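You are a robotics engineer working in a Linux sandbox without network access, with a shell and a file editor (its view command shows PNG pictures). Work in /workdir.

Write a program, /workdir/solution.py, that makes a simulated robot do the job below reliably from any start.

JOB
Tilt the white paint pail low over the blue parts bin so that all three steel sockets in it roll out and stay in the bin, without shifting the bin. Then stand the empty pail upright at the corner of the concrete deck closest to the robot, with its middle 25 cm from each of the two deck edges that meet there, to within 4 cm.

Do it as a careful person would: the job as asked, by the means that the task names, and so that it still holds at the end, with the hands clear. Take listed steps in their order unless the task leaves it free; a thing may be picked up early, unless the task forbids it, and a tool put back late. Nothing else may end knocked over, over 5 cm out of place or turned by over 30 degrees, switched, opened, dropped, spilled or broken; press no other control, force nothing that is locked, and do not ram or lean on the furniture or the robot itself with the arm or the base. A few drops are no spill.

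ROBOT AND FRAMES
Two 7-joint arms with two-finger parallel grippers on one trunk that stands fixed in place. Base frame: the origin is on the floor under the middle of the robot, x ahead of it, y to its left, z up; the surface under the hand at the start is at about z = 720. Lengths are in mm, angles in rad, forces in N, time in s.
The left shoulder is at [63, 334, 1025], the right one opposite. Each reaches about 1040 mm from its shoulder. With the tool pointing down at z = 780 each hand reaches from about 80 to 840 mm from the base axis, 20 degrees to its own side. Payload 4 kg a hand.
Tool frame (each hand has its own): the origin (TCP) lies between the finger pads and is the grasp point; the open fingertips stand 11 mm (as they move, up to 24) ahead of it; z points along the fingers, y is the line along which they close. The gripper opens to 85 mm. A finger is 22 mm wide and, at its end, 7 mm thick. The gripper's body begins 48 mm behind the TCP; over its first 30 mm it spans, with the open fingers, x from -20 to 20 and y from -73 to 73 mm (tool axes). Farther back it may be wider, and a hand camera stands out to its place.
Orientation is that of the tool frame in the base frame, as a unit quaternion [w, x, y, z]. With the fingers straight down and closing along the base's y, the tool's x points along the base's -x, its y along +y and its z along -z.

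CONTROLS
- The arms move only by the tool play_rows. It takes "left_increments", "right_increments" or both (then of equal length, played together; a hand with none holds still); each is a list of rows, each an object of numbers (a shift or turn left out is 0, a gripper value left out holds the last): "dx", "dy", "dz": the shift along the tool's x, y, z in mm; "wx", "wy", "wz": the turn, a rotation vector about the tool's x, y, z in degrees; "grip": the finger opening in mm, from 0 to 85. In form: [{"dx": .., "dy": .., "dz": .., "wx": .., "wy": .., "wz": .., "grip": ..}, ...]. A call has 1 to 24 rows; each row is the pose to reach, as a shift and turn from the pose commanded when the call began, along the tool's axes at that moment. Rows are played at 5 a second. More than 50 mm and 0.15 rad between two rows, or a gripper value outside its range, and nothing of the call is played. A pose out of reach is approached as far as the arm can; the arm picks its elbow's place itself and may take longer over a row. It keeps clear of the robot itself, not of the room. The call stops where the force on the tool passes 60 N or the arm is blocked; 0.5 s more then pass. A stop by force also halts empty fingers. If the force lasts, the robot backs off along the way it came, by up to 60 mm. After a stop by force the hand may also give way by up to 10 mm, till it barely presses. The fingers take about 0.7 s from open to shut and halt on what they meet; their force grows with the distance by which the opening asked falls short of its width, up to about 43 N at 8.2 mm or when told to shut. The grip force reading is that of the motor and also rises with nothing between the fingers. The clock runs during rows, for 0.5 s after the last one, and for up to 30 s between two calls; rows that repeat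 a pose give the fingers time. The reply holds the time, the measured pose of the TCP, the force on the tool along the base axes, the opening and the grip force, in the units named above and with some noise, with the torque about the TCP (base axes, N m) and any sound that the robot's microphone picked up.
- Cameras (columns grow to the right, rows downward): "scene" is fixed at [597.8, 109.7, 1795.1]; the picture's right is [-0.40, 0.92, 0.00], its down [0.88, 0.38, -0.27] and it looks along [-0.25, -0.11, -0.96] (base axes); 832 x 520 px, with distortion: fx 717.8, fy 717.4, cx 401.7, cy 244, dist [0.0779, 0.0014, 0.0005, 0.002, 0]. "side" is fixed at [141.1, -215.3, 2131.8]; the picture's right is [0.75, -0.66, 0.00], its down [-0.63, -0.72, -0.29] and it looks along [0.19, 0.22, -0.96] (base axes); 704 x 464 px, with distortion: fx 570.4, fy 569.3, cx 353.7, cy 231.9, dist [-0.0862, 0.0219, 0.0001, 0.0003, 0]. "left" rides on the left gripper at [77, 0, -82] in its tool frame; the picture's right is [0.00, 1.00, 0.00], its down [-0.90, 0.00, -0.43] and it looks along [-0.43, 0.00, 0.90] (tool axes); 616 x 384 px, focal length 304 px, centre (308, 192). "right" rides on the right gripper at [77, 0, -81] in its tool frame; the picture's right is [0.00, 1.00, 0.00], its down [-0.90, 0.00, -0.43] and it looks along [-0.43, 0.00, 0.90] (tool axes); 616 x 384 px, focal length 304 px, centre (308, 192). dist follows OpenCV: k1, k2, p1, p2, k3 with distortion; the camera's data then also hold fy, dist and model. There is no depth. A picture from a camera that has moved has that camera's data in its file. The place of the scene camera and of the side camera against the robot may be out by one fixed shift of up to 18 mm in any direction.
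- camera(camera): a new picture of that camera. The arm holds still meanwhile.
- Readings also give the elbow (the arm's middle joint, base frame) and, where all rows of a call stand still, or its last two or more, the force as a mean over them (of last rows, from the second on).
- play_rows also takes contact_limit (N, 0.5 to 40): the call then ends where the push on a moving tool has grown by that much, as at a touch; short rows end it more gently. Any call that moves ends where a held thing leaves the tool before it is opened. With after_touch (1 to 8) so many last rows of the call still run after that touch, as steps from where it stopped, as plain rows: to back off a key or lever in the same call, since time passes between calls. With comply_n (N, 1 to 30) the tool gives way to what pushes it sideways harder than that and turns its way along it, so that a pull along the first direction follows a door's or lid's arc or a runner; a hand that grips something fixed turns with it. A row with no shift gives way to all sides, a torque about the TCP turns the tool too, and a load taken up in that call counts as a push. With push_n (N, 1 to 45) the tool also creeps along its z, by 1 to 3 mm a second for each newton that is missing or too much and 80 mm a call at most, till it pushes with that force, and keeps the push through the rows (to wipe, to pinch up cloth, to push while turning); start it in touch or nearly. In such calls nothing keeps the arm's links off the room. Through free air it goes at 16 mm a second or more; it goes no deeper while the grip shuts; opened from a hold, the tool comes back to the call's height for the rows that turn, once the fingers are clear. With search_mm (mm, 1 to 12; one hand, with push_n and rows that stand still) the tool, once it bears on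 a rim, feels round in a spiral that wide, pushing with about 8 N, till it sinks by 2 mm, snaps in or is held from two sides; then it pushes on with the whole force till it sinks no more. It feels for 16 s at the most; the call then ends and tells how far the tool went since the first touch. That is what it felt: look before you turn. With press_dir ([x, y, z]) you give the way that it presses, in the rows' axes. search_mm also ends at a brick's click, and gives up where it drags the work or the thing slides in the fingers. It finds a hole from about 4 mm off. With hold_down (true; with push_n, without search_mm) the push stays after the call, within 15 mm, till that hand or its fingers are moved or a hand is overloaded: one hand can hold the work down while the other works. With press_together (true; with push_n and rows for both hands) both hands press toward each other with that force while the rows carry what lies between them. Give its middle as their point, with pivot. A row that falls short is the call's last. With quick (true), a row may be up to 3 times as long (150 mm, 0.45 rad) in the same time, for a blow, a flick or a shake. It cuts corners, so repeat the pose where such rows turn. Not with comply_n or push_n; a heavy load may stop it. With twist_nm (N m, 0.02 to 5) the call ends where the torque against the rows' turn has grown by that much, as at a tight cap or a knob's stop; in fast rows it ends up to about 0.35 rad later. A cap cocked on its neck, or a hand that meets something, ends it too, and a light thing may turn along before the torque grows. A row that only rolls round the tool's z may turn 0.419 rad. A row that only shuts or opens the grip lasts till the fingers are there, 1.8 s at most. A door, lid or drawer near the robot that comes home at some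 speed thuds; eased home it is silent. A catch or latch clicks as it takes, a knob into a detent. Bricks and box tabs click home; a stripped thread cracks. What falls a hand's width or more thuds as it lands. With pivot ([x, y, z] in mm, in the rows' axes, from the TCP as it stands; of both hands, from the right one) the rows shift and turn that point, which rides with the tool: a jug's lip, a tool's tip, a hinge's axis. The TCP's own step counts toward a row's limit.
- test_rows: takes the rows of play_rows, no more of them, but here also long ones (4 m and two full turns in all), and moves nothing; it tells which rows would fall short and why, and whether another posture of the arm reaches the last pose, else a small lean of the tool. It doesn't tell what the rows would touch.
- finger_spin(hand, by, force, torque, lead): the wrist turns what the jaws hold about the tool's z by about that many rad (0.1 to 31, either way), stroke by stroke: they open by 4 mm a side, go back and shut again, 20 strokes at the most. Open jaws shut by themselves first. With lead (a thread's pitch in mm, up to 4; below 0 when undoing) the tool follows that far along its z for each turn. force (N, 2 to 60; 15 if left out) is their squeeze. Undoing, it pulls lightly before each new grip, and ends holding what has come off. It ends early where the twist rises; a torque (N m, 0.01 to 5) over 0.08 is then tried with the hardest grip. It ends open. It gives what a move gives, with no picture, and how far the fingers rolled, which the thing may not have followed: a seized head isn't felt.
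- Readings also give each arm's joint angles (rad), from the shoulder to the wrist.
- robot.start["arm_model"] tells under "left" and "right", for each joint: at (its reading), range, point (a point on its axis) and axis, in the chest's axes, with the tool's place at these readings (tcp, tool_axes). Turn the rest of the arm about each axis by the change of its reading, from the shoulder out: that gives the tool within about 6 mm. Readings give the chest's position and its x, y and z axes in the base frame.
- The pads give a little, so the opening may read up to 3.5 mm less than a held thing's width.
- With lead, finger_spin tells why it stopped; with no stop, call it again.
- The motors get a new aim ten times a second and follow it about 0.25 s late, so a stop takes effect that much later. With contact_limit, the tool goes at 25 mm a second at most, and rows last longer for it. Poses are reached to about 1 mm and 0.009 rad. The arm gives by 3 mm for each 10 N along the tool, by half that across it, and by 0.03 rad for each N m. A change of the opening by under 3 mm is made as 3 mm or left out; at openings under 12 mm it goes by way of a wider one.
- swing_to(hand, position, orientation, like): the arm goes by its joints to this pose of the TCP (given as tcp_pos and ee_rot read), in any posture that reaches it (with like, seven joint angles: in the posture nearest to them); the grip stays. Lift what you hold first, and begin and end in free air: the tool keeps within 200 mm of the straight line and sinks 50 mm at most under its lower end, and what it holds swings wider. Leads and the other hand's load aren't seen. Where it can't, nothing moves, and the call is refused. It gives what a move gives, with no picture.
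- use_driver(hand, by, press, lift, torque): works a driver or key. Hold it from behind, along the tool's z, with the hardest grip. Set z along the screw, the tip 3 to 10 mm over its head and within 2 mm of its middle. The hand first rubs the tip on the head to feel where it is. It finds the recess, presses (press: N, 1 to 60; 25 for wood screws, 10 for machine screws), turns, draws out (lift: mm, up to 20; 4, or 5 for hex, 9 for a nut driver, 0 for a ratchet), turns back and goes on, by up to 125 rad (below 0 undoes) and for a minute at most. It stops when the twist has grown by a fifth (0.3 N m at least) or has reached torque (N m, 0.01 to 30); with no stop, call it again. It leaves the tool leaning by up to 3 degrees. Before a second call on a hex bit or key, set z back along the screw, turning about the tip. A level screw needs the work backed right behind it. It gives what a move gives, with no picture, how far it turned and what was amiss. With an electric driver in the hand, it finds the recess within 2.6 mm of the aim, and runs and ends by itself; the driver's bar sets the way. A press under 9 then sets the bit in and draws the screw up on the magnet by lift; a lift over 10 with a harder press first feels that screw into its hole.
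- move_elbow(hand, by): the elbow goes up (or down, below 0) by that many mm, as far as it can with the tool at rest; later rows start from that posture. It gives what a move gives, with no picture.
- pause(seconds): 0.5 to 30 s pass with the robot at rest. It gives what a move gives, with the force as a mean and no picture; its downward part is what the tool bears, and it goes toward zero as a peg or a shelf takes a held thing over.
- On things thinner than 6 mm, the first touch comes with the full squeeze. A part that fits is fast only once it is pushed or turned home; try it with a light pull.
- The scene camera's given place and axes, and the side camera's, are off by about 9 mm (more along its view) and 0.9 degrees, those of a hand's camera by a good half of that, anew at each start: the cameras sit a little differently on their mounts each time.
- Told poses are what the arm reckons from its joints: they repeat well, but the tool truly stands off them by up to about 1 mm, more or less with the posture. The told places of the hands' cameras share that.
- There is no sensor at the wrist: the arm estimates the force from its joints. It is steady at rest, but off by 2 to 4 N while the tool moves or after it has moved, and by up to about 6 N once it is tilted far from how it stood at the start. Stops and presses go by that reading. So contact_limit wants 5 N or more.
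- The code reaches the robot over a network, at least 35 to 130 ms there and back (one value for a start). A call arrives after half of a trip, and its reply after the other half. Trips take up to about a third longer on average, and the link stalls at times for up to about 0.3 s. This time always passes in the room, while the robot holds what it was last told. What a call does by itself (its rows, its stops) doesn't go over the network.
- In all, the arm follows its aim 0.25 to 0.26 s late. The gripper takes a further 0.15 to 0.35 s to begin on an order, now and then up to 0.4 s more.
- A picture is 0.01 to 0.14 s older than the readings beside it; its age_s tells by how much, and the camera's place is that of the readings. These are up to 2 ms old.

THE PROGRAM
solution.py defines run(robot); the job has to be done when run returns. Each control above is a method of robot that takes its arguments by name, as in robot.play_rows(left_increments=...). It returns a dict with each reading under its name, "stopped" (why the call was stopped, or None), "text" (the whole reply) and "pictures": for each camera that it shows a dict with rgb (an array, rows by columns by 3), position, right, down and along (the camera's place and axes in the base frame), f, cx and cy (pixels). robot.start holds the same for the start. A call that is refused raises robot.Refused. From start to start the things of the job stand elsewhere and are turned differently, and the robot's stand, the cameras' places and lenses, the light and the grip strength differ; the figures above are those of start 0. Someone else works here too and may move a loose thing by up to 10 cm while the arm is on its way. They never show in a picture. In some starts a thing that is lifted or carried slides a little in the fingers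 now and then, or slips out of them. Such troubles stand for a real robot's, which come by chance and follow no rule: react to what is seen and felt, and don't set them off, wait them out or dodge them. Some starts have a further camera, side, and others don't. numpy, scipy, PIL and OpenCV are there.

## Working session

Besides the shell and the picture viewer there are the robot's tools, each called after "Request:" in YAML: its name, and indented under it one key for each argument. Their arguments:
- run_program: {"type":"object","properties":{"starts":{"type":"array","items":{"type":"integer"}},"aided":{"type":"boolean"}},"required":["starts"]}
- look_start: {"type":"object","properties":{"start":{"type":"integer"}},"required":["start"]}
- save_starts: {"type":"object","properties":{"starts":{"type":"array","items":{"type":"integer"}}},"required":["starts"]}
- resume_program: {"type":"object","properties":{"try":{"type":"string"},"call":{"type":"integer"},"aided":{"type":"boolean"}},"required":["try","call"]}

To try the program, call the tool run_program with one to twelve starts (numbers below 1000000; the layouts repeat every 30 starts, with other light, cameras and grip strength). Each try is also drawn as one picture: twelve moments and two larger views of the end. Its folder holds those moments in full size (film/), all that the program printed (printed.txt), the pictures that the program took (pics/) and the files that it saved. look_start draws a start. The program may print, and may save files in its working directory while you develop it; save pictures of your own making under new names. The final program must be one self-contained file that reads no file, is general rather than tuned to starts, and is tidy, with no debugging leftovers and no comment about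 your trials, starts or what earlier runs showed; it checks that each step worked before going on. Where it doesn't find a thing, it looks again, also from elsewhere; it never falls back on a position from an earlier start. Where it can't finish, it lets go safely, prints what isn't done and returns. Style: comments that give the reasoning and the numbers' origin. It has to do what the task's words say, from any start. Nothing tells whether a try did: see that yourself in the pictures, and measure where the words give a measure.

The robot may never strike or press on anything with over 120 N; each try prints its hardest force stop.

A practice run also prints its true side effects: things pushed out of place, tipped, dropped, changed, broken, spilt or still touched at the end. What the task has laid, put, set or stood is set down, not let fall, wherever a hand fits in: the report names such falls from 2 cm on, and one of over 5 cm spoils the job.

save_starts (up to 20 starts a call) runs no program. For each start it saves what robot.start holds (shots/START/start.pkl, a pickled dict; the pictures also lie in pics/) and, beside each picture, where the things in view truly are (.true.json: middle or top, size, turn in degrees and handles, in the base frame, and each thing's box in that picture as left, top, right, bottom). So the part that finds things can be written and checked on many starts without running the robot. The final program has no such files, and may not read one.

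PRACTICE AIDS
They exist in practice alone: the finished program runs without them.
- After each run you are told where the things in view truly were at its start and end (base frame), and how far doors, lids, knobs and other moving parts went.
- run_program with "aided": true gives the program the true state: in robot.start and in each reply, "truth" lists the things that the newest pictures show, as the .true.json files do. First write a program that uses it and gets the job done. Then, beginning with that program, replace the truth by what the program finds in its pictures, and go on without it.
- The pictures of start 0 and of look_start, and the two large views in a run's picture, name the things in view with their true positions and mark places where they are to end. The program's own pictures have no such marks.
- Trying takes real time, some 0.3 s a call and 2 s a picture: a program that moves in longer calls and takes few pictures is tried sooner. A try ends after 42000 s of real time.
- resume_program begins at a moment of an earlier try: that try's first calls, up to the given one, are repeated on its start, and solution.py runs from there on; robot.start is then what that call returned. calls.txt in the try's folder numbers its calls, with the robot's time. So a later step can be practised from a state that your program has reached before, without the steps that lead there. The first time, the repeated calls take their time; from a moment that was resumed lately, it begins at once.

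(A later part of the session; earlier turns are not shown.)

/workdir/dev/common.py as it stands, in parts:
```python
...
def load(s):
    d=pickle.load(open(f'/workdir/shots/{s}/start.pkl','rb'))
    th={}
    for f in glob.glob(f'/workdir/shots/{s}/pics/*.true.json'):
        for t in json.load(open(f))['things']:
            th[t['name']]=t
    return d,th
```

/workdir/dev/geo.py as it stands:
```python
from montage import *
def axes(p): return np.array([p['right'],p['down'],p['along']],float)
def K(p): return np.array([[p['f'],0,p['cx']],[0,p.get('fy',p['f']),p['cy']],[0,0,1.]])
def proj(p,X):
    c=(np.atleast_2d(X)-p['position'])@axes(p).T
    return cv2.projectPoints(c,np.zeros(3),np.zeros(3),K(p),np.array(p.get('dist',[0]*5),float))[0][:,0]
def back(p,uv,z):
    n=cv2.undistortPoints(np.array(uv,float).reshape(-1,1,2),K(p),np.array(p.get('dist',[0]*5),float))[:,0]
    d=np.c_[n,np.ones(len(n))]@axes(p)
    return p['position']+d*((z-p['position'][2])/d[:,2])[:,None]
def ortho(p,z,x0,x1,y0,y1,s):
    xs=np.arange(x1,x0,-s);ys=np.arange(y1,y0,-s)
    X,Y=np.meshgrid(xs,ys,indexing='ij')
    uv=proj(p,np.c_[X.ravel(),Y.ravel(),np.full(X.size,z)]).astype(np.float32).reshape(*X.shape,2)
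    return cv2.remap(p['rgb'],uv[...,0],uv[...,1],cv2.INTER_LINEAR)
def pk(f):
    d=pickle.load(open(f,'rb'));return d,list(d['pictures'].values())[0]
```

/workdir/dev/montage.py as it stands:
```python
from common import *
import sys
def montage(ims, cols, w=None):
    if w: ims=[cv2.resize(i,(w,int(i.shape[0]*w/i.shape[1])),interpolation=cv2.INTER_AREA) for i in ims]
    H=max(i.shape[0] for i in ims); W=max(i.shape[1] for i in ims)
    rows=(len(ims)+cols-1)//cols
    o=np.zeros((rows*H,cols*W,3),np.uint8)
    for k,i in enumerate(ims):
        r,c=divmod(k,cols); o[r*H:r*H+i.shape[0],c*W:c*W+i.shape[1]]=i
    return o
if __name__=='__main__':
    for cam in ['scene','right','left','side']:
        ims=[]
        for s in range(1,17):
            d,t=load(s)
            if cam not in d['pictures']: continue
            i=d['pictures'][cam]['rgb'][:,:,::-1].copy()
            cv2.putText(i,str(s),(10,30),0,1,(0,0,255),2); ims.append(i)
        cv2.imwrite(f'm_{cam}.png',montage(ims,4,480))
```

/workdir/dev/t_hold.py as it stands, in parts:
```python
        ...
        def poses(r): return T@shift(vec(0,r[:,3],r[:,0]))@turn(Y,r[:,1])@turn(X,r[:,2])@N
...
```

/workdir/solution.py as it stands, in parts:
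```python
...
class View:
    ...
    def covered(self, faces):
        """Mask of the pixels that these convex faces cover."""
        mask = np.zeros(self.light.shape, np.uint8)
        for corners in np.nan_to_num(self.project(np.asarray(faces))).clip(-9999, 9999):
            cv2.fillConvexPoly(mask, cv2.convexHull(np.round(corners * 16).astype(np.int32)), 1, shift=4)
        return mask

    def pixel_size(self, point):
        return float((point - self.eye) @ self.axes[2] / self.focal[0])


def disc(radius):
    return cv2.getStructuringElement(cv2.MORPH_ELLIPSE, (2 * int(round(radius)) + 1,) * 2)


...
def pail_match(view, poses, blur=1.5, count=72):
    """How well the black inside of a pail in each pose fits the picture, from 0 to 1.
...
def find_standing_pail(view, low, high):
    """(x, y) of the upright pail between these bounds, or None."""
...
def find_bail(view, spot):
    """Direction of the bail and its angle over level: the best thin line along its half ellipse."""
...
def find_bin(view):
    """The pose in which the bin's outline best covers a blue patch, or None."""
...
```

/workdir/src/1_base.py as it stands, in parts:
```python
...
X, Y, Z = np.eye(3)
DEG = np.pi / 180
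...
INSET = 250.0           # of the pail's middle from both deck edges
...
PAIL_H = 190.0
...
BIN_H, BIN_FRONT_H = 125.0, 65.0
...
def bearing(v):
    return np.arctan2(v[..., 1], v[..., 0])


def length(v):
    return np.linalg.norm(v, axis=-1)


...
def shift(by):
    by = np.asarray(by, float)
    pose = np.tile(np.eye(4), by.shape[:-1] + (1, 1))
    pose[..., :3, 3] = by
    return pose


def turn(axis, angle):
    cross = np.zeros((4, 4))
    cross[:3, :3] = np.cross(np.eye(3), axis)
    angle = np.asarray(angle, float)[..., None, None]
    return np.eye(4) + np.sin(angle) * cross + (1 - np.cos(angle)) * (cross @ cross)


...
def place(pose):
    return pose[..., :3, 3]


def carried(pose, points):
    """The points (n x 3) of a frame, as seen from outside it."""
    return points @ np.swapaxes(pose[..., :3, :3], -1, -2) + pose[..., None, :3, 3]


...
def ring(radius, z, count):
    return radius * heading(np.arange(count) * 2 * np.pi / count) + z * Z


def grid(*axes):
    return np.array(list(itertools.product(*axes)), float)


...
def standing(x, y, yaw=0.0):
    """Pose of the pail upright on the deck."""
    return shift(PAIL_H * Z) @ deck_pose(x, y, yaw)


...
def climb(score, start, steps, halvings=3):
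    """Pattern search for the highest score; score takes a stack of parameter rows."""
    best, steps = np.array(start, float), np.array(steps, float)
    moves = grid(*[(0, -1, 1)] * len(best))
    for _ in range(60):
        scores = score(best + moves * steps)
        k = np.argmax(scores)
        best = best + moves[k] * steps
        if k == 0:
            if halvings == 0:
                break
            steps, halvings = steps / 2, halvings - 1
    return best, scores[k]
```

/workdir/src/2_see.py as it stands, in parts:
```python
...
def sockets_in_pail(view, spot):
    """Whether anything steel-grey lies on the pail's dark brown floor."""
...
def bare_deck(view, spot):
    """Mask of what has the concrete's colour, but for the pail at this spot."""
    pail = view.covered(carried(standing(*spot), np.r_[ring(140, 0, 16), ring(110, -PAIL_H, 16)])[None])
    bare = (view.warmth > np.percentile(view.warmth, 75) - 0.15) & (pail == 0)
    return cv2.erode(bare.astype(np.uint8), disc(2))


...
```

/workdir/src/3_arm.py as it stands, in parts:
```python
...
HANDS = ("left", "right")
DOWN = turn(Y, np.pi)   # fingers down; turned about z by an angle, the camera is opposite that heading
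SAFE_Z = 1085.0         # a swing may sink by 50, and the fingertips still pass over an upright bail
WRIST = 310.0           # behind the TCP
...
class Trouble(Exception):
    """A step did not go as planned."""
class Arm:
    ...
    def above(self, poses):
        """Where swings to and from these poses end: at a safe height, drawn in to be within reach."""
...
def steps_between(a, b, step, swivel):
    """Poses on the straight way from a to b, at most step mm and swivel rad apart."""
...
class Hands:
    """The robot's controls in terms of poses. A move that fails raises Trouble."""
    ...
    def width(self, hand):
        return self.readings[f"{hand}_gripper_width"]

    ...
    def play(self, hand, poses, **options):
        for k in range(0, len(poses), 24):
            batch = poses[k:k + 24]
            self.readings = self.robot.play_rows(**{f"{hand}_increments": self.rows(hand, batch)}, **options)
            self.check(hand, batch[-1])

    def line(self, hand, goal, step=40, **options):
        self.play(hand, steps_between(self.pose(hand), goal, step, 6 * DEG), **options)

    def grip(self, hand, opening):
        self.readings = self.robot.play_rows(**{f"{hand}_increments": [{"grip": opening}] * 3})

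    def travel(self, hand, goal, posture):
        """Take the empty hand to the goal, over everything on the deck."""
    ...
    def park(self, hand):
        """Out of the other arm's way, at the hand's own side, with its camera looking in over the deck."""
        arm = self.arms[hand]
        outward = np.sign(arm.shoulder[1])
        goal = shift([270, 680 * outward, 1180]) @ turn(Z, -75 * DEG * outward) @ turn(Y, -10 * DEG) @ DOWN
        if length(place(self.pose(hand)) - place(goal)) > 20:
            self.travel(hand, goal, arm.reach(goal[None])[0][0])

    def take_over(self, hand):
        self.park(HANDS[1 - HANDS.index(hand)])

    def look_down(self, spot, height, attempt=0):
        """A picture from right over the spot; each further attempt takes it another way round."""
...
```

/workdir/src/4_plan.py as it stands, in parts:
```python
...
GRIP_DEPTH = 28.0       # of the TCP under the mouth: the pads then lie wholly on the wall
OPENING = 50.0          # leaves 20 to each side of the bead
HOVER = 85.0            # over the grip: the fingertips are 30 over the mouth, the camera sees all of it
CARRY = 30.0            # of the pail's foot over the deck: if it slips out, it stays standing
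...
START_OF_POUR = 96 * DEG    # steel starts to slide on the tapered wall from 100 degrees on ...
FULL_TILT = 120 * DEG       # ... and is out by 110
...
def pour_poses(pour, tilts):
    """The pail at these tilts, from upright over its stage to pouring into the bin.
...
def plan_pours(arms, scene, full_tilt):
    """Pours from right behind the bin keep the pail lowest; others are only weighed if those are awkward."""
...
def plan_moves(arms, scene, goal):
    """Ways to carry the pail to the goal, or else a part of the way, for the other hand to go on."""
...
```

```bash
cd /workdir && cat > src/5_job.py <<'E'


# ----------------------------------------------------------------------------------------- holding

class Lost(Trouble):
    """The pail is no longer in the hand."""


class Hold:
    """The pail in one hand. Moves are given as poses of the pail, and each is followed by a look at it."""

    def __init__(self, hands, hand, pail_grasp):
        self.hands, self.hand = hands, hand
        self.as_gripped = self.in_hand = np.linalg.inv(pail_grasp)
        self.feel()
        # The fingers have just centred the wall, so whatever the first picture shows amiss is the
        # camera's own offset. Later pictures are measured against it.
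        tries = grid(*[np.arange(-12, 13, 2.5)] * 3, [0], [0])
        self.first_fit = self.last_fit = self.fit(tries, (1, 1, 1, 0, DEG))

    def feel(self):
        if self.hands.width(self.hand) < 1.2:   # on the wall the fingers stop 3 to 5 apart
            raise Lost("the pail is not in the fingers")

    @staticmethod
    def displaced(tries):
        """Rows of (x, y, z, turn about y, turn about x) in the tool's frame, as poses."""
        return shift(tries[..., :3]) @ turn(Y, tries[..., 3]) @ turn(X, tries[..., 4])

    def fit(self, tries, steps):
        view, tool = self.hands.view(self.hand), self.hands.pose(self.hand)

        def match(rows, blur=3):
            return pail_match(view, tool @ self.displaced(rows) @ self.as_gripped, blur, 144)

        fits = [climb(match, tries[k], steps) for k in np.argsort(-match(tries, 7))[:3]]
        best, self.match = max(fits, key=lambda fit: fit[1])
        return best

    def watch(self):
        """Measure how the pail lies in the hand: between the pads it can slide along z and swing about y."""
        self.feel()
        tries = self.first_fit + grid([0], [0], np.arange(-9, 52, 3), np.arange(-33, 34, 3) * DEG, [0])
        self.last_fit = self.fit(np.r_[[self.last_fit], tries], (0, 1, 2, 1.5 * DEG, DEG))
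        change = (self.last_fit - self.first_fit) * (0, 0, 1, 1, 1)
        self.slid = self.match < 0.5 or change[2] > 12 or abs(change[3]) > 6 * DEG
        if self.match >= 0.5:
            self.in_hand = self.displaced(change) @ self.as_gripped
        log('watch', np.round(change / [1, 1, 1, DEG, DEG], 1), round(self.match, 2))

    def pose(self):
        return self.hands.pose(self.hand) @ self.in_hand

    def move(self, poses, step=25, strict=True):
        """Take the pail through these poses. If strict, a slide in the fingers is Trouble."""
        tools = [self.hands.pose(self.hand)]
        for tool in np.asarray(poses) @ np.linalg.inv(self.in_hand):
            tools += steps_between(tools[-1], tool, step, 5 * DEG)
        try:
            self.hands.play(self.hand, tools[1:])
        finally:
            self.watch()
        if strict and self.slid:
            raise Trouble("the pail slid in the fingers")

    def set_down(self):
        """Stand the pail where it is, feeling for the deck, and let go."""
        here = self.pose()
        rest = standing(*carried(here, -PAIL_H * Z[None])[0, :2], bearing(here[:3, 0]))
        self.move([shift(12 * Z) @ rest], 10, strict=False)
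        for _ in range(3):  # the force reading is rough, so a touch well above the deck is felt for again
            self.hands.feel_toward(self.hand, shift(-12 * Z) @ rest @ np.linalg.inv(self.in_hand), 6, step=3)
            if self.pose()[2, 3] < rest[2, 3] + 7:
                break
        self.hands.let_go(self.hand)


# ----------------------------------------------------------------------------------------- the job

class Job:
    ROUNDS = 14
    CLOSE_ENOUGH = 15.0     # of the 40 allowed; the rest is left for the cameras' errors

    def __init__(self, robot):
        self.hands = Hands(robot)
        self.scene = Record(corner=None)
        self.pours = 0
        self.undone = "nothing is done"

    def find_corner(self):
        """The deck's corner nearest to the robot, looking from further out till one shows."""
        for x, y in ((340, 330), (420, 250), (340, 600), (550, 450)):
            corners = [find_corner(self.hands.look_down((x, side * y), 1290)) for side in (1, -1)]
            corners = [corner for corner in corners if corner is not None]
            if corners:
                return min(corners, key=lambda corner: length(corner[:2, 3]))
        raise Trouble("no corner of the deck is in sight")

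    def seek(self, name, hints, find):
        """Look down on each hinted spot, then all over the deck, till the thing is found near the picture's middle."""
        sweep = list(grid((400, 620), (0, 350, -350)))
        for attempt, spot in enumerate([hint for hint in hints if hint is not None][:2] + sweep):
            for _ in range(2):
                found = find(self.hands.look_down(spot, 1195, attempt % 3))
                if found is None:
                    break
                if length(found.spot - spot) < 50:
                    return found
                spot = found.spot
        raise Trouble(f"the {name} is not in sight")

    def survey(self):
        """Find bin and pail roughly with the fixed cameras, then exactly from right above."""
        hands, scene = self.hands, self.scene
        for hand in HANDS:
            hands.park(hand)
        if scene.corner is None:
            scene.corner = self.find_corner()
            for hand in HANDS:
                hands.park(hand)
        views = {camera: hands.view(camera) for camera in (*hands.fixed_cameras, *HANDS)}

        def bin_in(view):
            pose = find_bin(view)
            return pose if pose is None else Record(spot=pose[:2, 3], pose=pose, view=view)

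        def pail_in(view):
            spot = find_standing_pail(view, view.eye[:2] - 300, view.eye[:2] + 300)
            if spot is None:
                return None
            bail = find_bail(view, spot)
            if bail is None and length(spot - view.eye[:2]) < 50:
                return None
            return Record(spot=spot, bail=bail, view=view)

        rough = [views[camera] for camera in hands.fixed_cameras]
        bin_ = self.seek("bin", [found.spot for found in map(bin_in, rough) if found], bin_in)
        pail = self.seek("pail", [find_standing_pail(view, (150, -800), (1000, 800)) for view in rough], pail_in)
        scene.bin, scene.spot, (scene.yaw, scene.bail_raised) = bin_.pose, pail.spot, pail.bail
        scene.bare = {camera: bare_deck(view, scene.spot) for camera, view in views.items()}
        scene.steel = sockets_in_pail(pail.view, scene.spot)
        log('survey', np.round(scene.spot), np.round(np.array(pail.bail) / DEG), 'steel', scene.steel, 'bin', np.round(scene.bin[:2, 3]),
            round(bearing(scene.bin[:3, 0]) / DEG), 'corner', np.round(scene.corner[:2, 3]), round(bearing(scene.corner[:3, 0]) / DEG, 1))

    def check_bin(self, busy_hand):
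        """Blue where there was bare deck means that someone has moved the bin."""
        middle = place(self.scene.bin) + BIN_H / 2 * Z
        for camera, bare in self.scene.bare.items():
            if camera != busy_hand:
                view = self.hands.view(camera)
                near = view.covered([middle + ring(260, 0, 16)])
                fresh = cv2.morphologyEx(view.blue & bare & near, cv2.MORPH_OPEN, disc(1))
                log('binwatch', camera, round(fresh.sum() * view.pixel_size(middle) ** 2))
                if fresh.sum() * view.pixel_size(middle) ** 2 > 600:    # a strip of 4 along its short side
                    raise Trouble("the bin has been moved")

    def pick_up(self, plans):
        """Grip the pail for the first of the plans that the robot confirms."""
        hands, scene = self.hands, self.scene
        for plan in plans[:4]:
            hands.take_over(plan.hand)
            hands.grip(plan.hand, OPENING)
            hands.travel(plan.hand, standing(*scene.spot, scene.yaw) @ plan.grasp @ shift(-HOVER * Z), plan.posture)
            if hands.can_follow(plan.hand, plan.path @ plan.grasp):
                break
        else:
            raise Trouble("no way to take the pail is within reach")
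        # A last look from close by: the pail may have been moved while the arm was on its way.
        spot = find_standing_pail(hands.view(plan.hand), scene.spot - 40, scene.spot + 40)
        log('hover', plan.hand, round(plan.rating, 2), spot)
        if spot is None or length(spot - scene.spot) > 22:
            raise Trouble("the pail has been moved")
        there = standing(*spot, scene.yaw) @ plan.grasp
        hands.line(plan.hand, there @ shift(-(GRIP_DEPTH + 30) * Z))
        hands.feel_toward(plan.hand, there, 10)
        if length(place(hands.pose(plan.hand) - there)) > 5:
            raise Trouble("the fingers met something on their way down")
        hands.grip(plan.hand, 0)
        return plan, Hold(hands, plan.hand, plan.grasp)

    def tilt(self, hold, pour, full_tilt):
        """Pour, and bring the pail upright again whatever happens."""
        reached = 0.0
        try:
            # Slowly from the start of the pour on, so that the sockets creep out one by one:
            # all at once, they hit the light bin hard enough to shift it.
            for end in (35 * DEG, 65 * DEG, START_OF_POUR, *np.linspace(START_OF_POUR, full_tilt, 4)[1:]):
                if reached in (0.0, START_OF_POUR):
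                    self.check_bin(hold.hand)
                pace = 0.35 * DEG if end > START_OF_POUR else 4 * DEG
                tilts = np.linspace(reached, end, int((end - reached) / pace) + 2)[1:]
                reached = end
                hold.move(pour_poses(pour, tilts))
        finally:
            hold.feel()
            reached = np.arccos(hold.pose()[2, 2].clip(-1, 1))
            back = pour_poses(pour, np.linspace(reached, 0, int(reached / (4.5 * DEG)) + 2))
            for first in range(0, len(back), 10):
                hold.move(back[first:first + 10], strict=False)

    def carry(self, plans, full_tilt=None):
        """One pick-and-place, with a pour at its end if the plan has one."""
        plan, hold = self.pick_up(plans)
        try:
            hold.move([shift(CARRY * Z) @ hold.pose()], 10)
            for part in np.array_split(plan.carry[1:], 1 + int(length(np.diff(place(plan.carry), axis=0)).sum() / 130)):
                hold.move(part)
            if full_tilt:
                self.tilt(hold, plan.pour, full_tilt)
        finally:
            hold.feel()
            hold.set_down()

    def step(self):
        """Look, and do the next thing. True once nothing is left to do."""
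        self.survey()
        scene, arms = self.scene, self.hands.arms
        goal = place(scene.corner @ shift([INSET, INSET, 0]))[:2]
        if scene.steel or not self.pours:
            self.undone = "the sockets are not poured out and the pail is not at the corner"
            full_tilt = FULL_TILT + min(self.pours, 2) * 7 * DEG
            plans = plan_pours(arms, scene, full_tilt) or plan_pours(arms, scene, FULL_TILT)
            if plans:
                self.carry(plans, full_tilt)
                self.pours += 1
            else:
                self.carry(plan_moves(arms, scene, scene.bin[:2, 3]))
        elif length(scene.spot - goal) > self.CLOSE_ENOUGH:
            self.undone = "the pail is not at the corner"
            self.carry(plan_moves(arms, scene, goal))
        else:
            return True
        return False

    def clear_hands(self):
        for hand in HANDS:
            self.hands.let_go(hand)
        for hand in HANDS:
            self.hands.park(hand)


def run(robot):
    job = Job(robot)
    done = False
    for _ in range(job.ROUNDS):
        try:
            done = job.step()
        except (Trouble, robot.Refused) as trouble:
            print("Looking again:", trouble)
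        try:
            job.clear_hands()
        except (Trouble, robot.Refused) as trouble:
            print("A hand is not back:", trouble)
        if done:
            break
    print("Done." if done else f"Not done: {job.undone}.")
E
python3 - <<'E'
s=open('/workdir/src/3_arm.py').read()
s=s.replace('''    def grip(self, hand, opening):
        self.readings = self.robot.play_rows(**{f"{hand}_increments": [{"grip": opening}] * 3})
''','''    def feel_toward(self, hand, goal, force, step=8):
        """Go toward the goal till the tool meets this force."""
        rows = self.rows(hand, steps_between(self.pose(hand), goal, step, DEG))
        self.readings = self.robot.play_rows(**{f"{hand}_increments": rows[:24]}, contact_limit=force)

    def can_follow(self, hand, poses):
        rows = self.rows(hand, poses)
        return "fall short" not in self.robot.test_rows(**{f"{hand}_increments": rows})["text"]

    def grip(self, hand, opening):
        if abs(self.width(hand) - opening) > 3:
            self.readings = self.robot.play_rows(**{f"{hand}_increments": [{"grip": opening}] * 3})

    def let_go(self, hand):
        """Open, and draw the fingers back along themselves, out of the pail's mouth."""
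        if self.width(hand) < OPENING + 5 and self.pose(hand)[2, 3] < SAFE_Z - 10:
            self.grip(hand, OPENING)
            if self.pose(hand)[2, 2] < -0.7:
                self.line(hand, self.pose(hand) @ shift(-HOVER * Z), 20)
        self.grip(hand, 85)
''')
s=s.replace("SAFE_Z = ","OPENING = 50.0          # leaves 20 to each side of the pail's bead\nHOVER = 85.0            # over the grip: the fingertips are 30 over the mouth, the camera sees all of it\nSAFE_Z = ",1)
open('/workdir/src/3_arm.py','w').write(s)
s=open('/workdir/src/4_plan.py').read()
import re
s=re.sub(r"OPENING = .*\nHOVER = .*\n","",s)
open('/workdir/src/4_plan.py','w').write(s)
s=open('/workdir/src/1_base.py').read()
s=s.replace("moves = grid(*[(0, -1, 1)] * len(best))","moves = grid(*[(0, -1, 1) if step else (0,) for step in steps])")
open('/workdir/src/1_base.py','w').write(s)
E
cat > dev/spy.py <<'E'


import pickle, traceback
_log = open('log.txt', 'w')
def log(*a): print(*a, file=_log, flush=True)
_run = run
def run(robot):
    import builtins
    pics = []
    class Spy:
        start = robot.start; Refused = robot.Refused; last = robot.start
        def __getattr__(s, n):
            def call(**k):
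                try: r = getattr(robot, n)(**k)
                except robot.Refused as e:
                    log('REFUSED', n, e); raise
                if n == 'camera':
                    p = dict(r['pictures'][k['camera']]); p['rgb'] = cv2.imencode('.png', p['rgb'])[1]
                    pics.append((k['camera'], p, {a: b for a, b in s.last.items() if a not in ('pictures', 'arm_model', 'truth')}, r.get('truth')))
                    t = {x['name']: x for x in r.get('truth') or []}
                    log(f' pic{len(pics)-1}', k['camera'], s.last['time'], *[f"{n[:7]} {t[n]['centre']} {t[n].get('tilt')}" for n in ('paint pail', 'parts bin') if n in t])
                elif n == 'test_rows':
                    if 'every row' not in r['text']: log('TEST', r['text'])
                else:
                    s.last = r
                    h = k.get('hand') or ('left' if 'left_increments' in k else 'right')
                    heard = [x for x in r['text'].split('\n') if 'heard' in x]
                    log(' ', n[:4], h[0], r['time'], np.round(r[h + '_tcp_pos']), 'w', r[h + '_gripper_width'], r[h + '_finger_force'], 'Fz', r[h + '_wrist_force'][2], *heard, ('STOP ' + r['stopped'][:110]) if r['stopped'] else '')
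                return r
            return call
    def both(*a, **k):
        builtins.print(*a, **k)
        if 'file' not in k: log('>>', *a)
    globals()['print'] = both
    try: _run(Spy())
    finally: pickle.dump(pics, open('pics.pkl', 'wb'))
E
cat > mk.sh <<'E'
#!/bin/sh
cd /workdir; cat src/[1-9]_*.py dev/spy.py > solution.py; python3 -m pyflakes solution.py 2>/dev/null; python3 -c "import ast;ast.parse(open('solution.py').read())"
E
chmod +x mk.sh; ./mk.sh
```

```text
(no output)
```

Request:
run_program:
  starts: [0,2]
  aided: true

```text
start 0: the program ran to its end; ended at 1322 s after 815 calls; force stops 0; side effects: none; picture: runs/008_start0/film.png
truly, at the start (base frame, mm): paint pail middle [430.0, -80.0, 815.0], turned -90.0 degrees; parts bin middle [506.0, 179.0, 782.0], turned -78.0 degrees; 14 mm socket middle [430.0, -110.0, 740.0], turned -90.0 degrees; 17 mm socket middle [405.0, -80.0, 740.0], turned -90.0 degrees; 19 mm socket middle [455.0, -80.0, 740.0], turned -90.0 degrees; deck end top [410.0, -230.0, 720.0], turned -90.0 degrees; pail handle middle [474.0, -30.0, 907.0], turned to -0.0 degrees (shut 0.0, open 160.0)
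truly, at the end (base frame, mm): paint pail middle [494.0, 16.0, 815.0], turned -105.0 degrees; parts bin middle [504.0, 198.0, 782.0], turned -77.0 degrees; 14 mm socket middle [551.0, 215.0, 735.0], turned 97.0 degrees; 17 mm socket middle [473.0, 224.0, 737.0], turned 175.0 degrees; 19 mm socket middle [587.0, 189.0, 738.0], turned 21.0 degrees; deck end top [410.0, -230.0, 720.0], turned -90.0 degrees
truly, parts that move: pail handle turns from 0 (shut) to 160 (open) degrees: -0 at the start, -0 to 0.1 on the way, -0 at the end; degreaser bottle trigger turns from 0 (shut) to 20 (open) degrees: -0 at the start, -0 to -0 on the way, -0 at the end
Not done: the sockets are not poured out and the pail is not at the corner.

start 2: the program ran to its end; ended at 267 s after 138 calls; force stops 0; side effects: none; picture: runs/008_start2/film.png
truly, at the start (base frame, mm): paint pail middle [430.0, -80.0, 815.0], turned -90.0 degrees; parts bin middle [688.0, 204.0, 782.0], turned -56.0 degrees; 14 mm socket middle [430.0, -110.0, 740.0], turned -90.0 degrees; 17 mm socket middle [405.0, -80.0, 740.0], turned -90.0 degrees; 19 mm socket middle [455.0, -80.0, 740.0], turned -90.0 degrees; deck end top [410.0, -230.0, 720.0], turned -90.0 degrees; pail handle middle [474.0, -30.0, 907.0], turned to -0.0 degrees (shut 0.0, open 160.0)
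truly, at the end (base frame, mm): paint pail middle [448.0, -257.0, 815.0], turned -149.0 degrees; parts bin middle [689.0, 207.0, 782.0], turned -56.0 degrees; 14 mm socket middle [680.0, 236.0, 735.0], turned -137.0 degrees; 17 mm socket middle [708.0, 278.0, 737.0], turned 129.0 degrees; 19 mm socket middle [738.0, 299.0, 738.0], turned 145.0 degrees; deck end top [410.0, -230.0, 720.0], turned -90.0 degrees
truly, parts that move: pail handle turns from 0 (shut) to 160 (open) degrees: -0 at the start, -0 to 0.1 on the way, -0 at the end; degreaser bottle trigger turns from 0 (shut) to 20 (open) degrees: -0 at the start, -0 to -0 on the way, -0 at the end
Looking again: the pail is not in sight
Done.
```

```bash
cd /workdir && head -95 runs/008_start0/log.txt | cut -c1-170; grep -E "survey|hover|>>|STOP|REF|TEST" runs/008_start0/log.txt | head -12;  grep -E "survey|hover|>>|STOP|REF|TEST|heard" runs/008_start2/log.txt | cut -c1-200
```

```text
  swin l 10.1 [ 270.  680. 1180.] w 85.3 0.0 Fz 1.5 
  swin r 20.6 [ 270. -680. 1180.] w 85.3 0.0 Fz 2.3 
  swin l 24.3 [ 295.  330. 1187.] w 85.3 0.0 Fz -0.7 
 pic0 left 24.3 paint p [430.0, -80.0, 815.0] 0 parts b [506.0, 179.0, 782.0] 0
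  swin l 29.3 [ 270.  681. 1180.] w 85.3 0.0 Fz 1.1 
  swin r 32.9 [ 295. -330. 1187.] w 85.3 0.1 Fz 1.5 
 pic1 right 32.9 paint p [430.0, -80.0, 815.0] 0 parts b [506.0, 179.0, 782.0] 0
  swin r 37.7 [ 270. -680. 1180.] w 85.3 0.1 Fz 1.8 
 pic2 scene 37.7 paint p [430.0, -80.0, 815.0] 0 parts b [506.0, 179.0, 782.0] 0
 pic3 side 37.7 paint p [430.0, -80.0, 815.0] 0 parts b [506.0, 179.0, 782.0] 0
 pic4 left 37.7 paint p [430.0, -80.0, 815.0] 0 parts b [506.0, 179.0, 782.0] 0
 pic5 right 37.7 paint p [430.0, -80.0, 815.0] 0 parts b [506.0, 179.0, 782.0] 0
  swin l 43.2 [ 467.  179. 1092.] w 85.3 0.0 Fz 1.3 
 pic6 left 43.2 paint p [430.0, -80.0, 815.0] 0 parts b [506.0, 179.0, 782.0] 0
  swin l 48.5 [ 270.  681. 1180.] w 85.3 0.1 Fz -0.6 
  swin r 53.3 [ 397. -121. 1092.] w 85.3 0.1 Fz -0.5 
 pic7 right 53.3 paint p [430.0, -80.0, 815.0] 0 parts b [506.0, 179.0, 782.0] 0
survey [438. -73.] [48. 31.] steel 1713 bin [504. 181.] 12 corner [ 213. -503.] 0.1
  swin r 58.9 [ 270. -681. 1180.] w 85.3 0.1 Fz -0.2 
  play l 60.6 [ 270.  680. 1180.] w 50.3 0.0 Fz 1.3 
  swin l 66.4 [ 430. -118. 1084.] w 50.3 0.1 Fz 0.5 
  play l 67.9 [ 454. -147.  968.] w 50.3 0.1 Fz 0.3 
 pic8 left 67.9 paint p [430.0, -80.0, 815.0] 0 parts b [506.0, 179.0, 782.0] 0
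hover left 2.28 [429.6   -79.325]
  play l 69.2 [ 445. -154.  940.] w 50.3 0.1 Fz 0.3 
  play l 72.3 [ 446. -153.  882.] w 50.3 0.1 Fz 4.3 
  play l 74.3 [ 445. -153.  882.] w 2.7 38.4 Fz 3.5 
 pic9 left 74.3 paint p [430.0, -79.0, 815.0] 0 parts b [506.0, 179.0, 782.0] 0
  play l 76.2 [ 446. -153.  911.] w 2.7 38.1 Fz -3.3 
 pic10 left 76.2 paint p [431.0, -80.0, 842.0] 2 parts b [506.0, 179.0, 782.0] 0
watch [ 0.  -0.  -0.5  0.2 -1.1] 0.95
  play l 78.7 [490. -80. 913.] w 2.7 38.2 Fz -2.9 
 pic11 left 78.7 paint p [495.0, -5.0, 845.0] 1 parts b [506.0, 179.0, 782.0] 0
watch [ 0.   0.  -0.8  0.2 -1.2] 0.94
 pic12 scene 78.7 paint p [495.0, -5.0, 845.0] 1 parts b [506.0, 179.0, 782.0] 0
binwatch scene 0
 pic13 side 78.7 paint p [495.0, -5.0, 845.0] 1 parts b [506.0, 179.0, 782.0] 0
binwatch side 0
 pic14 right 78.7 paint p [495.0, -5.0, 845.0] 1 parts b [506.0, 179.0, 782.0] 0
binwatch right 0
  play l 82.0 [490. -39. 971.] w 2.7 38.1 Fz -2.0 
 pic15 left 82.0 paint p [492.0, -15.0, 872.0] 35 parts b [506.0, 179.0, 782.0] 0
watch [ 0.   0.  -1.8  0.8 -0.8] 0.93
  play l 85.0 [ 492.   36. 1032.] w 2.7 38.1 Fz -1.6 
 pic16 left 85.0 paint p [492.0, 7.0, 936.0] 65 parts b [506.0, 179.0, 782.0] 0
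watch [ 0.   0.  -0.8 -0.2 -0.6] 0.93
  play l 87.5 [ 496.  132. 1024.] w 2.7 38.1 Fz 0.4 
 pic17 left 87.5 paint p [494.0, 57.0, 956.0] 96 parts b [506.0, 179.0, 782.0] 0
watch [0.  0.  0.5 0.2 0.3] 0.89
 pic18 scene 87.5 paint p [494.0, 57.0, 956.0] 96 parts b [506.0, 179.0, 782.0] 0
binwatch scene 0
 pic19 side 87.5 paint p [494.0, 57.0, 956.0] 97 parts b [506.0, 179.0, 782.0] 0
binwatch side 0
 pic20 right 87.5 paint p [494.0, 57.0, 956.0] 97 parts b [506.0, 179.0, 782.0] 0
binwatch right 0
  play l 93.5 [ 498.  155. 1024.] w 2.7 37.9 Fz -2.6 
 pic21 left 93.5 paint p [495.0, 70.0, 968.0] 105 parts b [506.0, 179.0, 782.0] 0
watch [ 0.   0.  -1.2  0.4  0. ] 0.89
  play l 99.2 [ 498.  174. 1022.] w 2.7 38.4 Fz 1.5 heard: thud 
 pic22 left 99.2 paint p [494.0, 83.0, 980.0] 113 parts b [504.0, 198.0, 782.0] 0
watch [ 0.   0.  -1.8  0.4  0. ] 0.89
  play l 104.7 [ 498.  195. 1016.] w 2.7 38.4 Fz 1.5 
 pic23 left 104.7 paint p [495.0, 99.0, 986.0] 121 parts b [504.0, 198.0, 782.0] 0
watch [ 0.   0.  -1.2 -0.  -1. ] 0.88
  play l 107.8 [ 494.   86. 1038.] w 2.7 38.2 Fz 0.8 
 pic24 left 107.8 paint p [493.0, 32.0, 953.0] 81 parts b [504.0, 198.0, 782.0] 0
watch [ 0.   0.   0.5 -0.2 -0.4] 0.91
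  play l 110.7 [491. -36. 974.] w 2.7 38.3 Fz -1.5 
 pic25 left 110.7 paint p [493.0, -17.0, 876.0] 37 parts b [504.0, 198.0, 782.0] 0
watch [ 0.   0.  -1.   0.4 -0.9] 0.93
  play l 113.5 [490. -81. 911.] w 2.7 38.3 Fz -1.9 
 pic26 left 113.5 paint p [495.0, -6.0, 842.0] 1 parts b [504.0, 198.0, 782.0] 0
watch [ 0.   0.  -0.2  0.2 -1. ] 0.94
  play l 114.9 [490. -81. 894.] w 2.7 38.2 Fz 0.1 
 pic27 left 114.9 paint p [495.0, -6.0, 826.0] 1 parts b [504.0, 198.0, 782.0] 0
watch [ 0.   0.  -0.5  0.2 -1. ] 0.95
  play l 117.4 [490. -82. 882.] w 2.7 38.8 Fz 1.8 STOP stopped in row 7 (left hand): the force on the tool changed by as much as was asked; the commanded pose now li
  play l 119.4 [490. -81. 882.] w 50.0 0.1 Fz 1.5 
  play l 121.0 [490. -83. 967.] w 50.0 0.1 Fz 0.4 
  play l 122.9 [490. -83. 967.] w 85.3 0.1 Fz 0.7 
  play l 124.1 [ 477.  -69. 1085.] w 85.3 0.0 Fz -0.1 
  swin l 129.7 [ 270.  680. 1180.] w 85.3 0.0 Fz 0.5 
 pic28 scene 129.7 paint p [447.0, 17.0, 815.0] 0 parts b [504.0, 198.0, 782.0] 0
 pic29 side 129.7 paint p [447.0, 17.0, 815.0] 0 parts b [504.0, 198.0, 782.0] 0
 pic30 left 129.7 paint p [447.0, 17.0, 815.0] 0 parts b [504.0, 198.0, 782.0] 0
 pic31 right 129.7 paint p [447.0, 17.0, 815.0] 0 parts b [504.0, 198.0, 782.0] 0
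  swin l 135.1 [ 464.  199. 1092.] w 85.3 0.1 Fz 0.0 
 pic32 left 135.1 paint p [447.0, 17.0, 815.0] 0 parts b [504.0, 198.0, 782.0] 0
  swin l 138.2 [ 415.   33. 1092.] w 85.3 0.1 Fz 1.4 
 pic33 left 138.2 paint p [447.0, 17.0, 815.0] 0 parts b [504.0, 198.0, 782.0] 0
survey [449.  20.] [32. 10.] steel 332 bin [502. 201.] 14 corner [ 213. -503.] 0.1
  play l 141.3 [ 416.   33. 1092.] w 50.0 0.1 Fz 1.3 
  swin l 144.2 [ 444.  -56. 1084.] w 50.0 0.0 Fz 0.0 
  play l 145.4 [443. -55. 968.] w 50.0 0.0 Fz -0.3 
 pic34 left 145.4 paint p [447.0, 17.0, 815.0] 0 parts b [504.0, 198.0, 782.0] 0
survey [438. -73.] [48. 31.] steel 1713 bin [504. 181.] 12 corner [ 213. -503.] 0.1
hover left 2.28 [429.6   -79.325]
  play l 117.4 [490. -82. 882.] w 2.7 38.8 Fz 1.8 STOP stopped in row 7 (left hand): the force on the tool changed by as much as was asked; the commanded pose now li
survey [449.  20.] [32. 10.] steel 332 bin [502. 201.] 14 corner [ 213. -503.] 0.1
hover left 2.14 [446.525  18.05 ]
  play l 201.2 [561. -49. 882.] w 2.7 37.9 Fz -0.5 STOP stopped in row 8 (left hand): the force on the tool changed by as much as was asked; the commanded pose now li
survey [543.  28.] [52. 10.] steel 297 bin [503. 200.] 13 corner [ 213. -503.] 0.1
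hover left 2.28 [541.5  26.2]
  play l 295.2 [492. -62. 882.] w 2.7 38.2 Fz 0.7 STOP stopped in row 6 (left hand): the force on the tool changed by as much as was asked; the commanded pose now li
survey [492.  17.] [36. 10.] steel 488 bin [501. 200.] 14 corner [ 213. -503.] 0.1
hover left 2.36 [491.275  15.   ]
  play l 387.5 [468. -57. 882.] w 4.8 40.4 Fz 0.9 STOP stopped in row 7 (left hand): the force on the tool changed by as much as was asked; the commanded pose now li
survey [430. -84.] [40. 10.] steel 1587 bin [683. 205.] 34 corner [ 195. -502.] -0.4
hover left 1.94 [427.575 -81.625]
  play l 98.3 [ 620.  195. 1004.] w 5.2 34.9 Fz 0.1 heard: thud 
  play l 115.5 [580. -76. 882.] w 5.2 35.6 Fz -0.4 STOP stopped in row 8 (left hand): the force on the tool changed by as much as was asked; the commanded pose now li
>> Looking again: the pail is not in sight
survey [641. -35.] [344.  10.] steel 0 bin [683. 207.] 34 corner [ 195. -502.] -0.4
hover left 4.4 [637.575 -31.95 ]
  play l 234.5 [ 374. -234.  882.] w 5.2 35.4 Fz 1.0 STOP stopped in row 8 (left hand): the force on the tool changed by as much as was asked; the commanded pose now li
survey [ 445. -261.] [344.  10.] steel 0 bin [685. 207.] 34 corner [ 195. -502.] -0.4
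>> Done.
```

```bash
cd /workdir/dev && cat > runio.py <<'E'
from geo import *
import glob,os
def pics(run):
    P=pickle.load(open(f'/workdir/runs/{run}/pics.pkl','rb'))
    return [(c,{**p,'rgb':cv2.imdecode(p['rgb'],1)},r,{x['name']:x for x in t or []}) for c,p,r,t in P]
def show(items,cols=3,w=None,name='m.png'):
    ims=[];cache={}
    for run,k in items:
        if run not in cache:cache[run]=pics(run)
        i=cache[run][k][1]['rgb'][:,:,::-1].copy();cv2.putText(i,f'{run} {k}',(10,25),0,.7,(0,0,255),2);ims.append(i)
    cv2.imwrite('/workdir/dev/'+name,montage(ims,cols,w))
def src(*names):
    return ''.join(open(f).read() for f in sorted(glob.glob('/workdir/src/[1-9]_*.py')))
E
grep -B12 -A3 ">> Looking" ../runs/008_start2/log.txt | grep pic | cut -c1-100; grep -A14 "115.5.*STOP" ../runs/008_start2/log.txt | grep pic | cut -c1-100
python3 -c "
from runio import *
show([('008_start0',k) for k in (1,32,33,21,22)]+[('008_start2',k) for k in (1,28,29,30)],3,560)"
```

```text
 pic37 left 144.7 paint p [642.0, -31.0, 815.0] 0 parts b [689.0, 207.0, 782.0] 0
 pic38 right 155.2 paint p [642.0, -31.0, 815.0] 0 parts b [689.0, 207.0, 782.0] 0
 pic39 left 167.0 paint p [642.0, -31.0, 815.0] 0 parts b [689.0, 207.0, 782.0] 0
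 pic40 left 169.3 paint p [642.0, -31.0, 815.0] 0 parts b [689.0, 207.0, 782.0] 0
 pic41 right 179.2 paint p [642.0, -31.0, 815.0] 0 parts b [689.0, 207.0, 782.0] 0
 pic42 scene 185.1 paint p [642.0, -31.0, 815.0] 0 parts b [689.0, 207.0, 782.0] 0
 pic43 side 185.1 paint p [642.0, -31.0, 815.0] 0 parts b [689.0, 207.0, 782.0] 0
 pic29 scene 127.2 paint p [642.0, -31.0, 815.0] 0 parts b [689.0, 207.0, 782.0] 0
 pic30 side 127.2 paint p [642.0, -31.0, 815.0] 0 parts b [689.0, 207.0, 782.0] 0
 pic31 left 127.2 paint p [642.0, -31.0, 815.0] 0 parts b [689.0, 207.0, 782.0] 0
 pic32 right 127.2 paint p [642.0, -31.0, 815.0] 0 parts b [689.0, 207.0, 782.0] 0
 pic33 left 131.8 paint p [642.0, -31.0, 815.0] 0 parts b [689.0, 207.0, 782.0] 0
 pic34 left 134.2 paint p [642.0, -31.0, 815.0] 0 parts b [689.0, 207.0, 782.0] 0
```

View /workdir/dev/m.png

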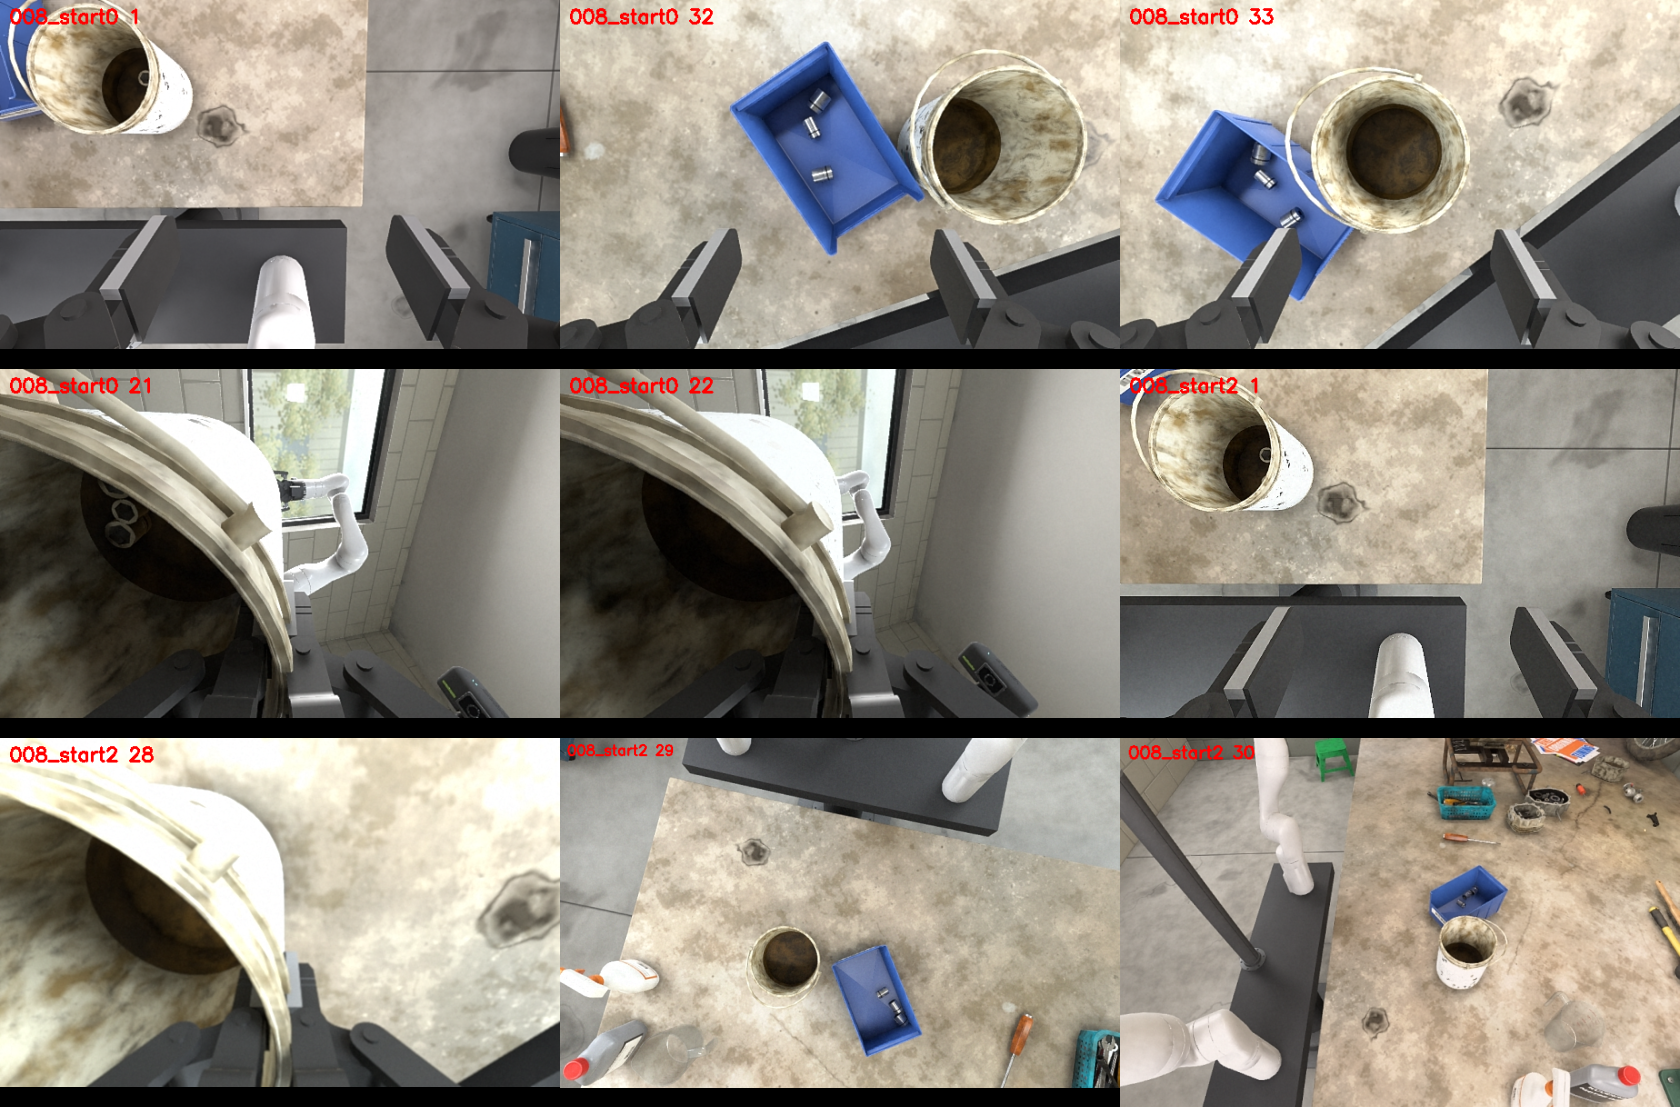

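```bash
cd /workdir && sed -n 28,46p runs/008_start0/calls.txt | cut -c1-110; cat > dev/e5.py <<'E'


def run(robot):
    h=Hands.__new__(Hands);h.robot=robot;h.readings=robot.start
    r=robot.pause(seconds=0.5);h.readings=r
    hand='left';T=h.pose(hand)
    c=min((place(T@shift([0,s*76,-28])) for s in (1,-1)),key=lambda p:p[2]);ax=-T[:3,2]
    side=np.cross(Z,ax);side/=length(side);down=np.cross(ax,side);down*=-np.sign(down[2]);lip=c+76*down
    th0=np.arccos(ax[2]);print('lip',np.round(lip),'th',th0/DEG)
    robot.camera(camera=hand)
    def at(a): return shift(lip)@turn(side,a*DEG-th0)@shift(-lip)@T
    a=97
    while a<115:
        h.play(hand,[at(a+k*STEP) for k in range(1,N+1)]);a+=N*STEP
        t={x['name']:x for x in h.readings['truth']}
        P=h.pose(hand)@np.linalg.inv(T)
        o=[]
        for n in sorted(t):
            if 'socket' in n:
                p=carried(np.linalg.inv(P),np.array([t[n]['centre']]))[0]-lip
                o.append((int(p@ax),int(p@side),int(-p@down)))
        print(h.readings['time'],round(a,1),o,[x for x in h.readings['text'].split('\n') if 'heard' in x])
    r=robot.camera(camera='scene');print([(x['name'],x['centre']) for x in r['truth'] if 'bin' in x['name']])
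N,STEP=3,0.35
E
cat src/1_base.py src/2_see.py src/3_arm.py dev/e5.py > solution.py
```

```text
28 76.2 s play_rows
29 76.3 s camera
30 78.7 s play_rows
31 78.9 s camera
32 79.2 s camera
33 79.4 s camera
34 79.5 s camera
35 82.0 s play_rows
36 82.1 s camera
37 85.0 s play_rows
38 85.1 s camera
39 87.5 s play_rows
40 87.6 s camera
41 87.9 s camera
42 88.1 s camera
43 88.3 s camera
44 93.5 s play_rows
45 93.7 s camera
46 99.2 s play_rows
```

Request:
resume_program:
  try: "008_start0"
  call: 39
  aided: true

```text
start 0: the program ran to its end; ended at 111 s after 21 calls; force stops 0; side effects: pail tipped; pail is still touched; picture: runs/009_start0/film.png
truly, at the start (base frame, mm): paint pail middle [430.0, -80.0, 815.0], turned -90.0 degrees; parts bin middle [506.0, 179.0, 782.0], turned -78.0 degrees; 14 mm socket middle [430.0, -110.0, 740.0], turned -90.0 degrees; 17 mm socket middle [405.0, -80.0, 740.0], turned -90.0 degrees; 19 mm socket middle [455.0, -80.0, 740.0], turned -90.0 degrees; deck end top [410.0, -230.0, 720.0], turned -90.0 degrees; pail handle middle [474.0, -30.0, 907.0], turned to -0.0 degrees (shut 0.0, open 160.0)
truly, at the end (base frame, mm): paint pail middle [495.0, 92.0, 982.0], turned 113.0 degrees; parts bin middle [504.0, 190.0, 782.0], turned -78.0 degrees; 14 mm socket middle [552.0, 236.0, 735.0], turned -150.0 degrees; 17 mm socket middle [514.0, 234.0, 737.0], turned -8.0 degrees; 19 mm socket middle [585.0, 254.0, 737.0], turned -175.0 degrees; deck end top [410.0, -230.0, 720.0], turned -90.0 degrees; pail handle middle [552.0, 153.0, 905.0], turned to 0.1 degrees (shut 0.0, open 160.0)
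truly, parts that move: pail handle turns from 0 (shut) to 160 (open) degrees: -0 at the start, -0 to 0.1 on the way, 0.1 at the end; degreaser bottle trigger turns from 0 (shut) to 20 (open) degrees: -0 at the start, -0 to -0 on the way, -0 at the end
lip [497. 145. 869.] th 95.6808319464437
90.0 98.0 [(-171, -6, 29), (-172, 14, 19), (-171, -30, 27)] []
91.3 99.1 [(-171, -7, 29), (-171, 13, 20), (-171, -30, 27)] []
92.5 100.1 [(-171, -6, 29), (-171, 14, 20), (-171, -30, 28)] []
93.8 101.2 [(-170, -6, 29), (-171, 13, 19), (-171, -30, 28)] []
95.0 102.2 [(-170, -6, 29), (-170, 13, 20), (-171, -30, 28)] []
96.2 103.3 [(-170, -7, 29), (-170, 13, 20), (-171, -31, 28)] []
97.5 104.3 [(-170, -7, 28), (-171, 13, 20), (-171, -31, 27)] []
98.7 105.4 [(-170, -6, 29), (-171, 14, 20), (-171, -30, 28)] []
100.0 106.4 [(-171, -6, 29), (-171, 13, 20), (-171, -30, 28)] []
101.2 107.5 [(-170, -6, 29), (-171, 13, 19), (-171, -30, 27)] []
102.4 108.5 [(-170, -7, 29), (-171, 13, 19), (-171, -31, 27)] []
103.7 109.6 [(129, -22, -94), (122, 5, -89), (148, -43, -86)] ['heard: thud, thud']
104.9 110.6 [(132, -52, -93), (128, -13, -92), (150, -83, -84)] []
106.1 111.7 [(136, -49, -91), (131, -11, -90), (153, -81, -82)] []
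107.4 112.7 [(135, -50, -89), (131, -12, -88), (153, -82, -79)] []
108.6 113.8 [(141, -51, -83), (137, -13, -83), (158, -83, -73)] []
109.9 114.8 [(139, -50, -83), (135, -12, -82), (156, -82, -72)] []
111.1 115.9 [(145, -51, -78), (140, -13, -78), (161, -83, -67)] []
[('parts bin', [504.0, 190.0, 782.0])]
```

```bash
cd /workdir && python3 - <<'E'
s=open('dev/e5.py').read()
s=s.replace("while a<115:","for a in np.arange(104,121,1.5):").replace("h.play(hand,[at(a+k*STEP) for k in range(1,N+1)]);a+=N*STEP","h.play(hand,[at(x) for x in ((a+96)/2,a,(a+96)/2,96)] if a<112 else [at(x) for x in (96+(a-96)/3,96+(a-96)*2/3,a,96+(a-96)*2/3,96+(a-96)/3,96)])")
open('dev/e5.py','w').write(s)
E
cat src/1_base.py src/2_see.py src/3_arm.py dev/e5.py > solution.py
```

```text
(no output)
```

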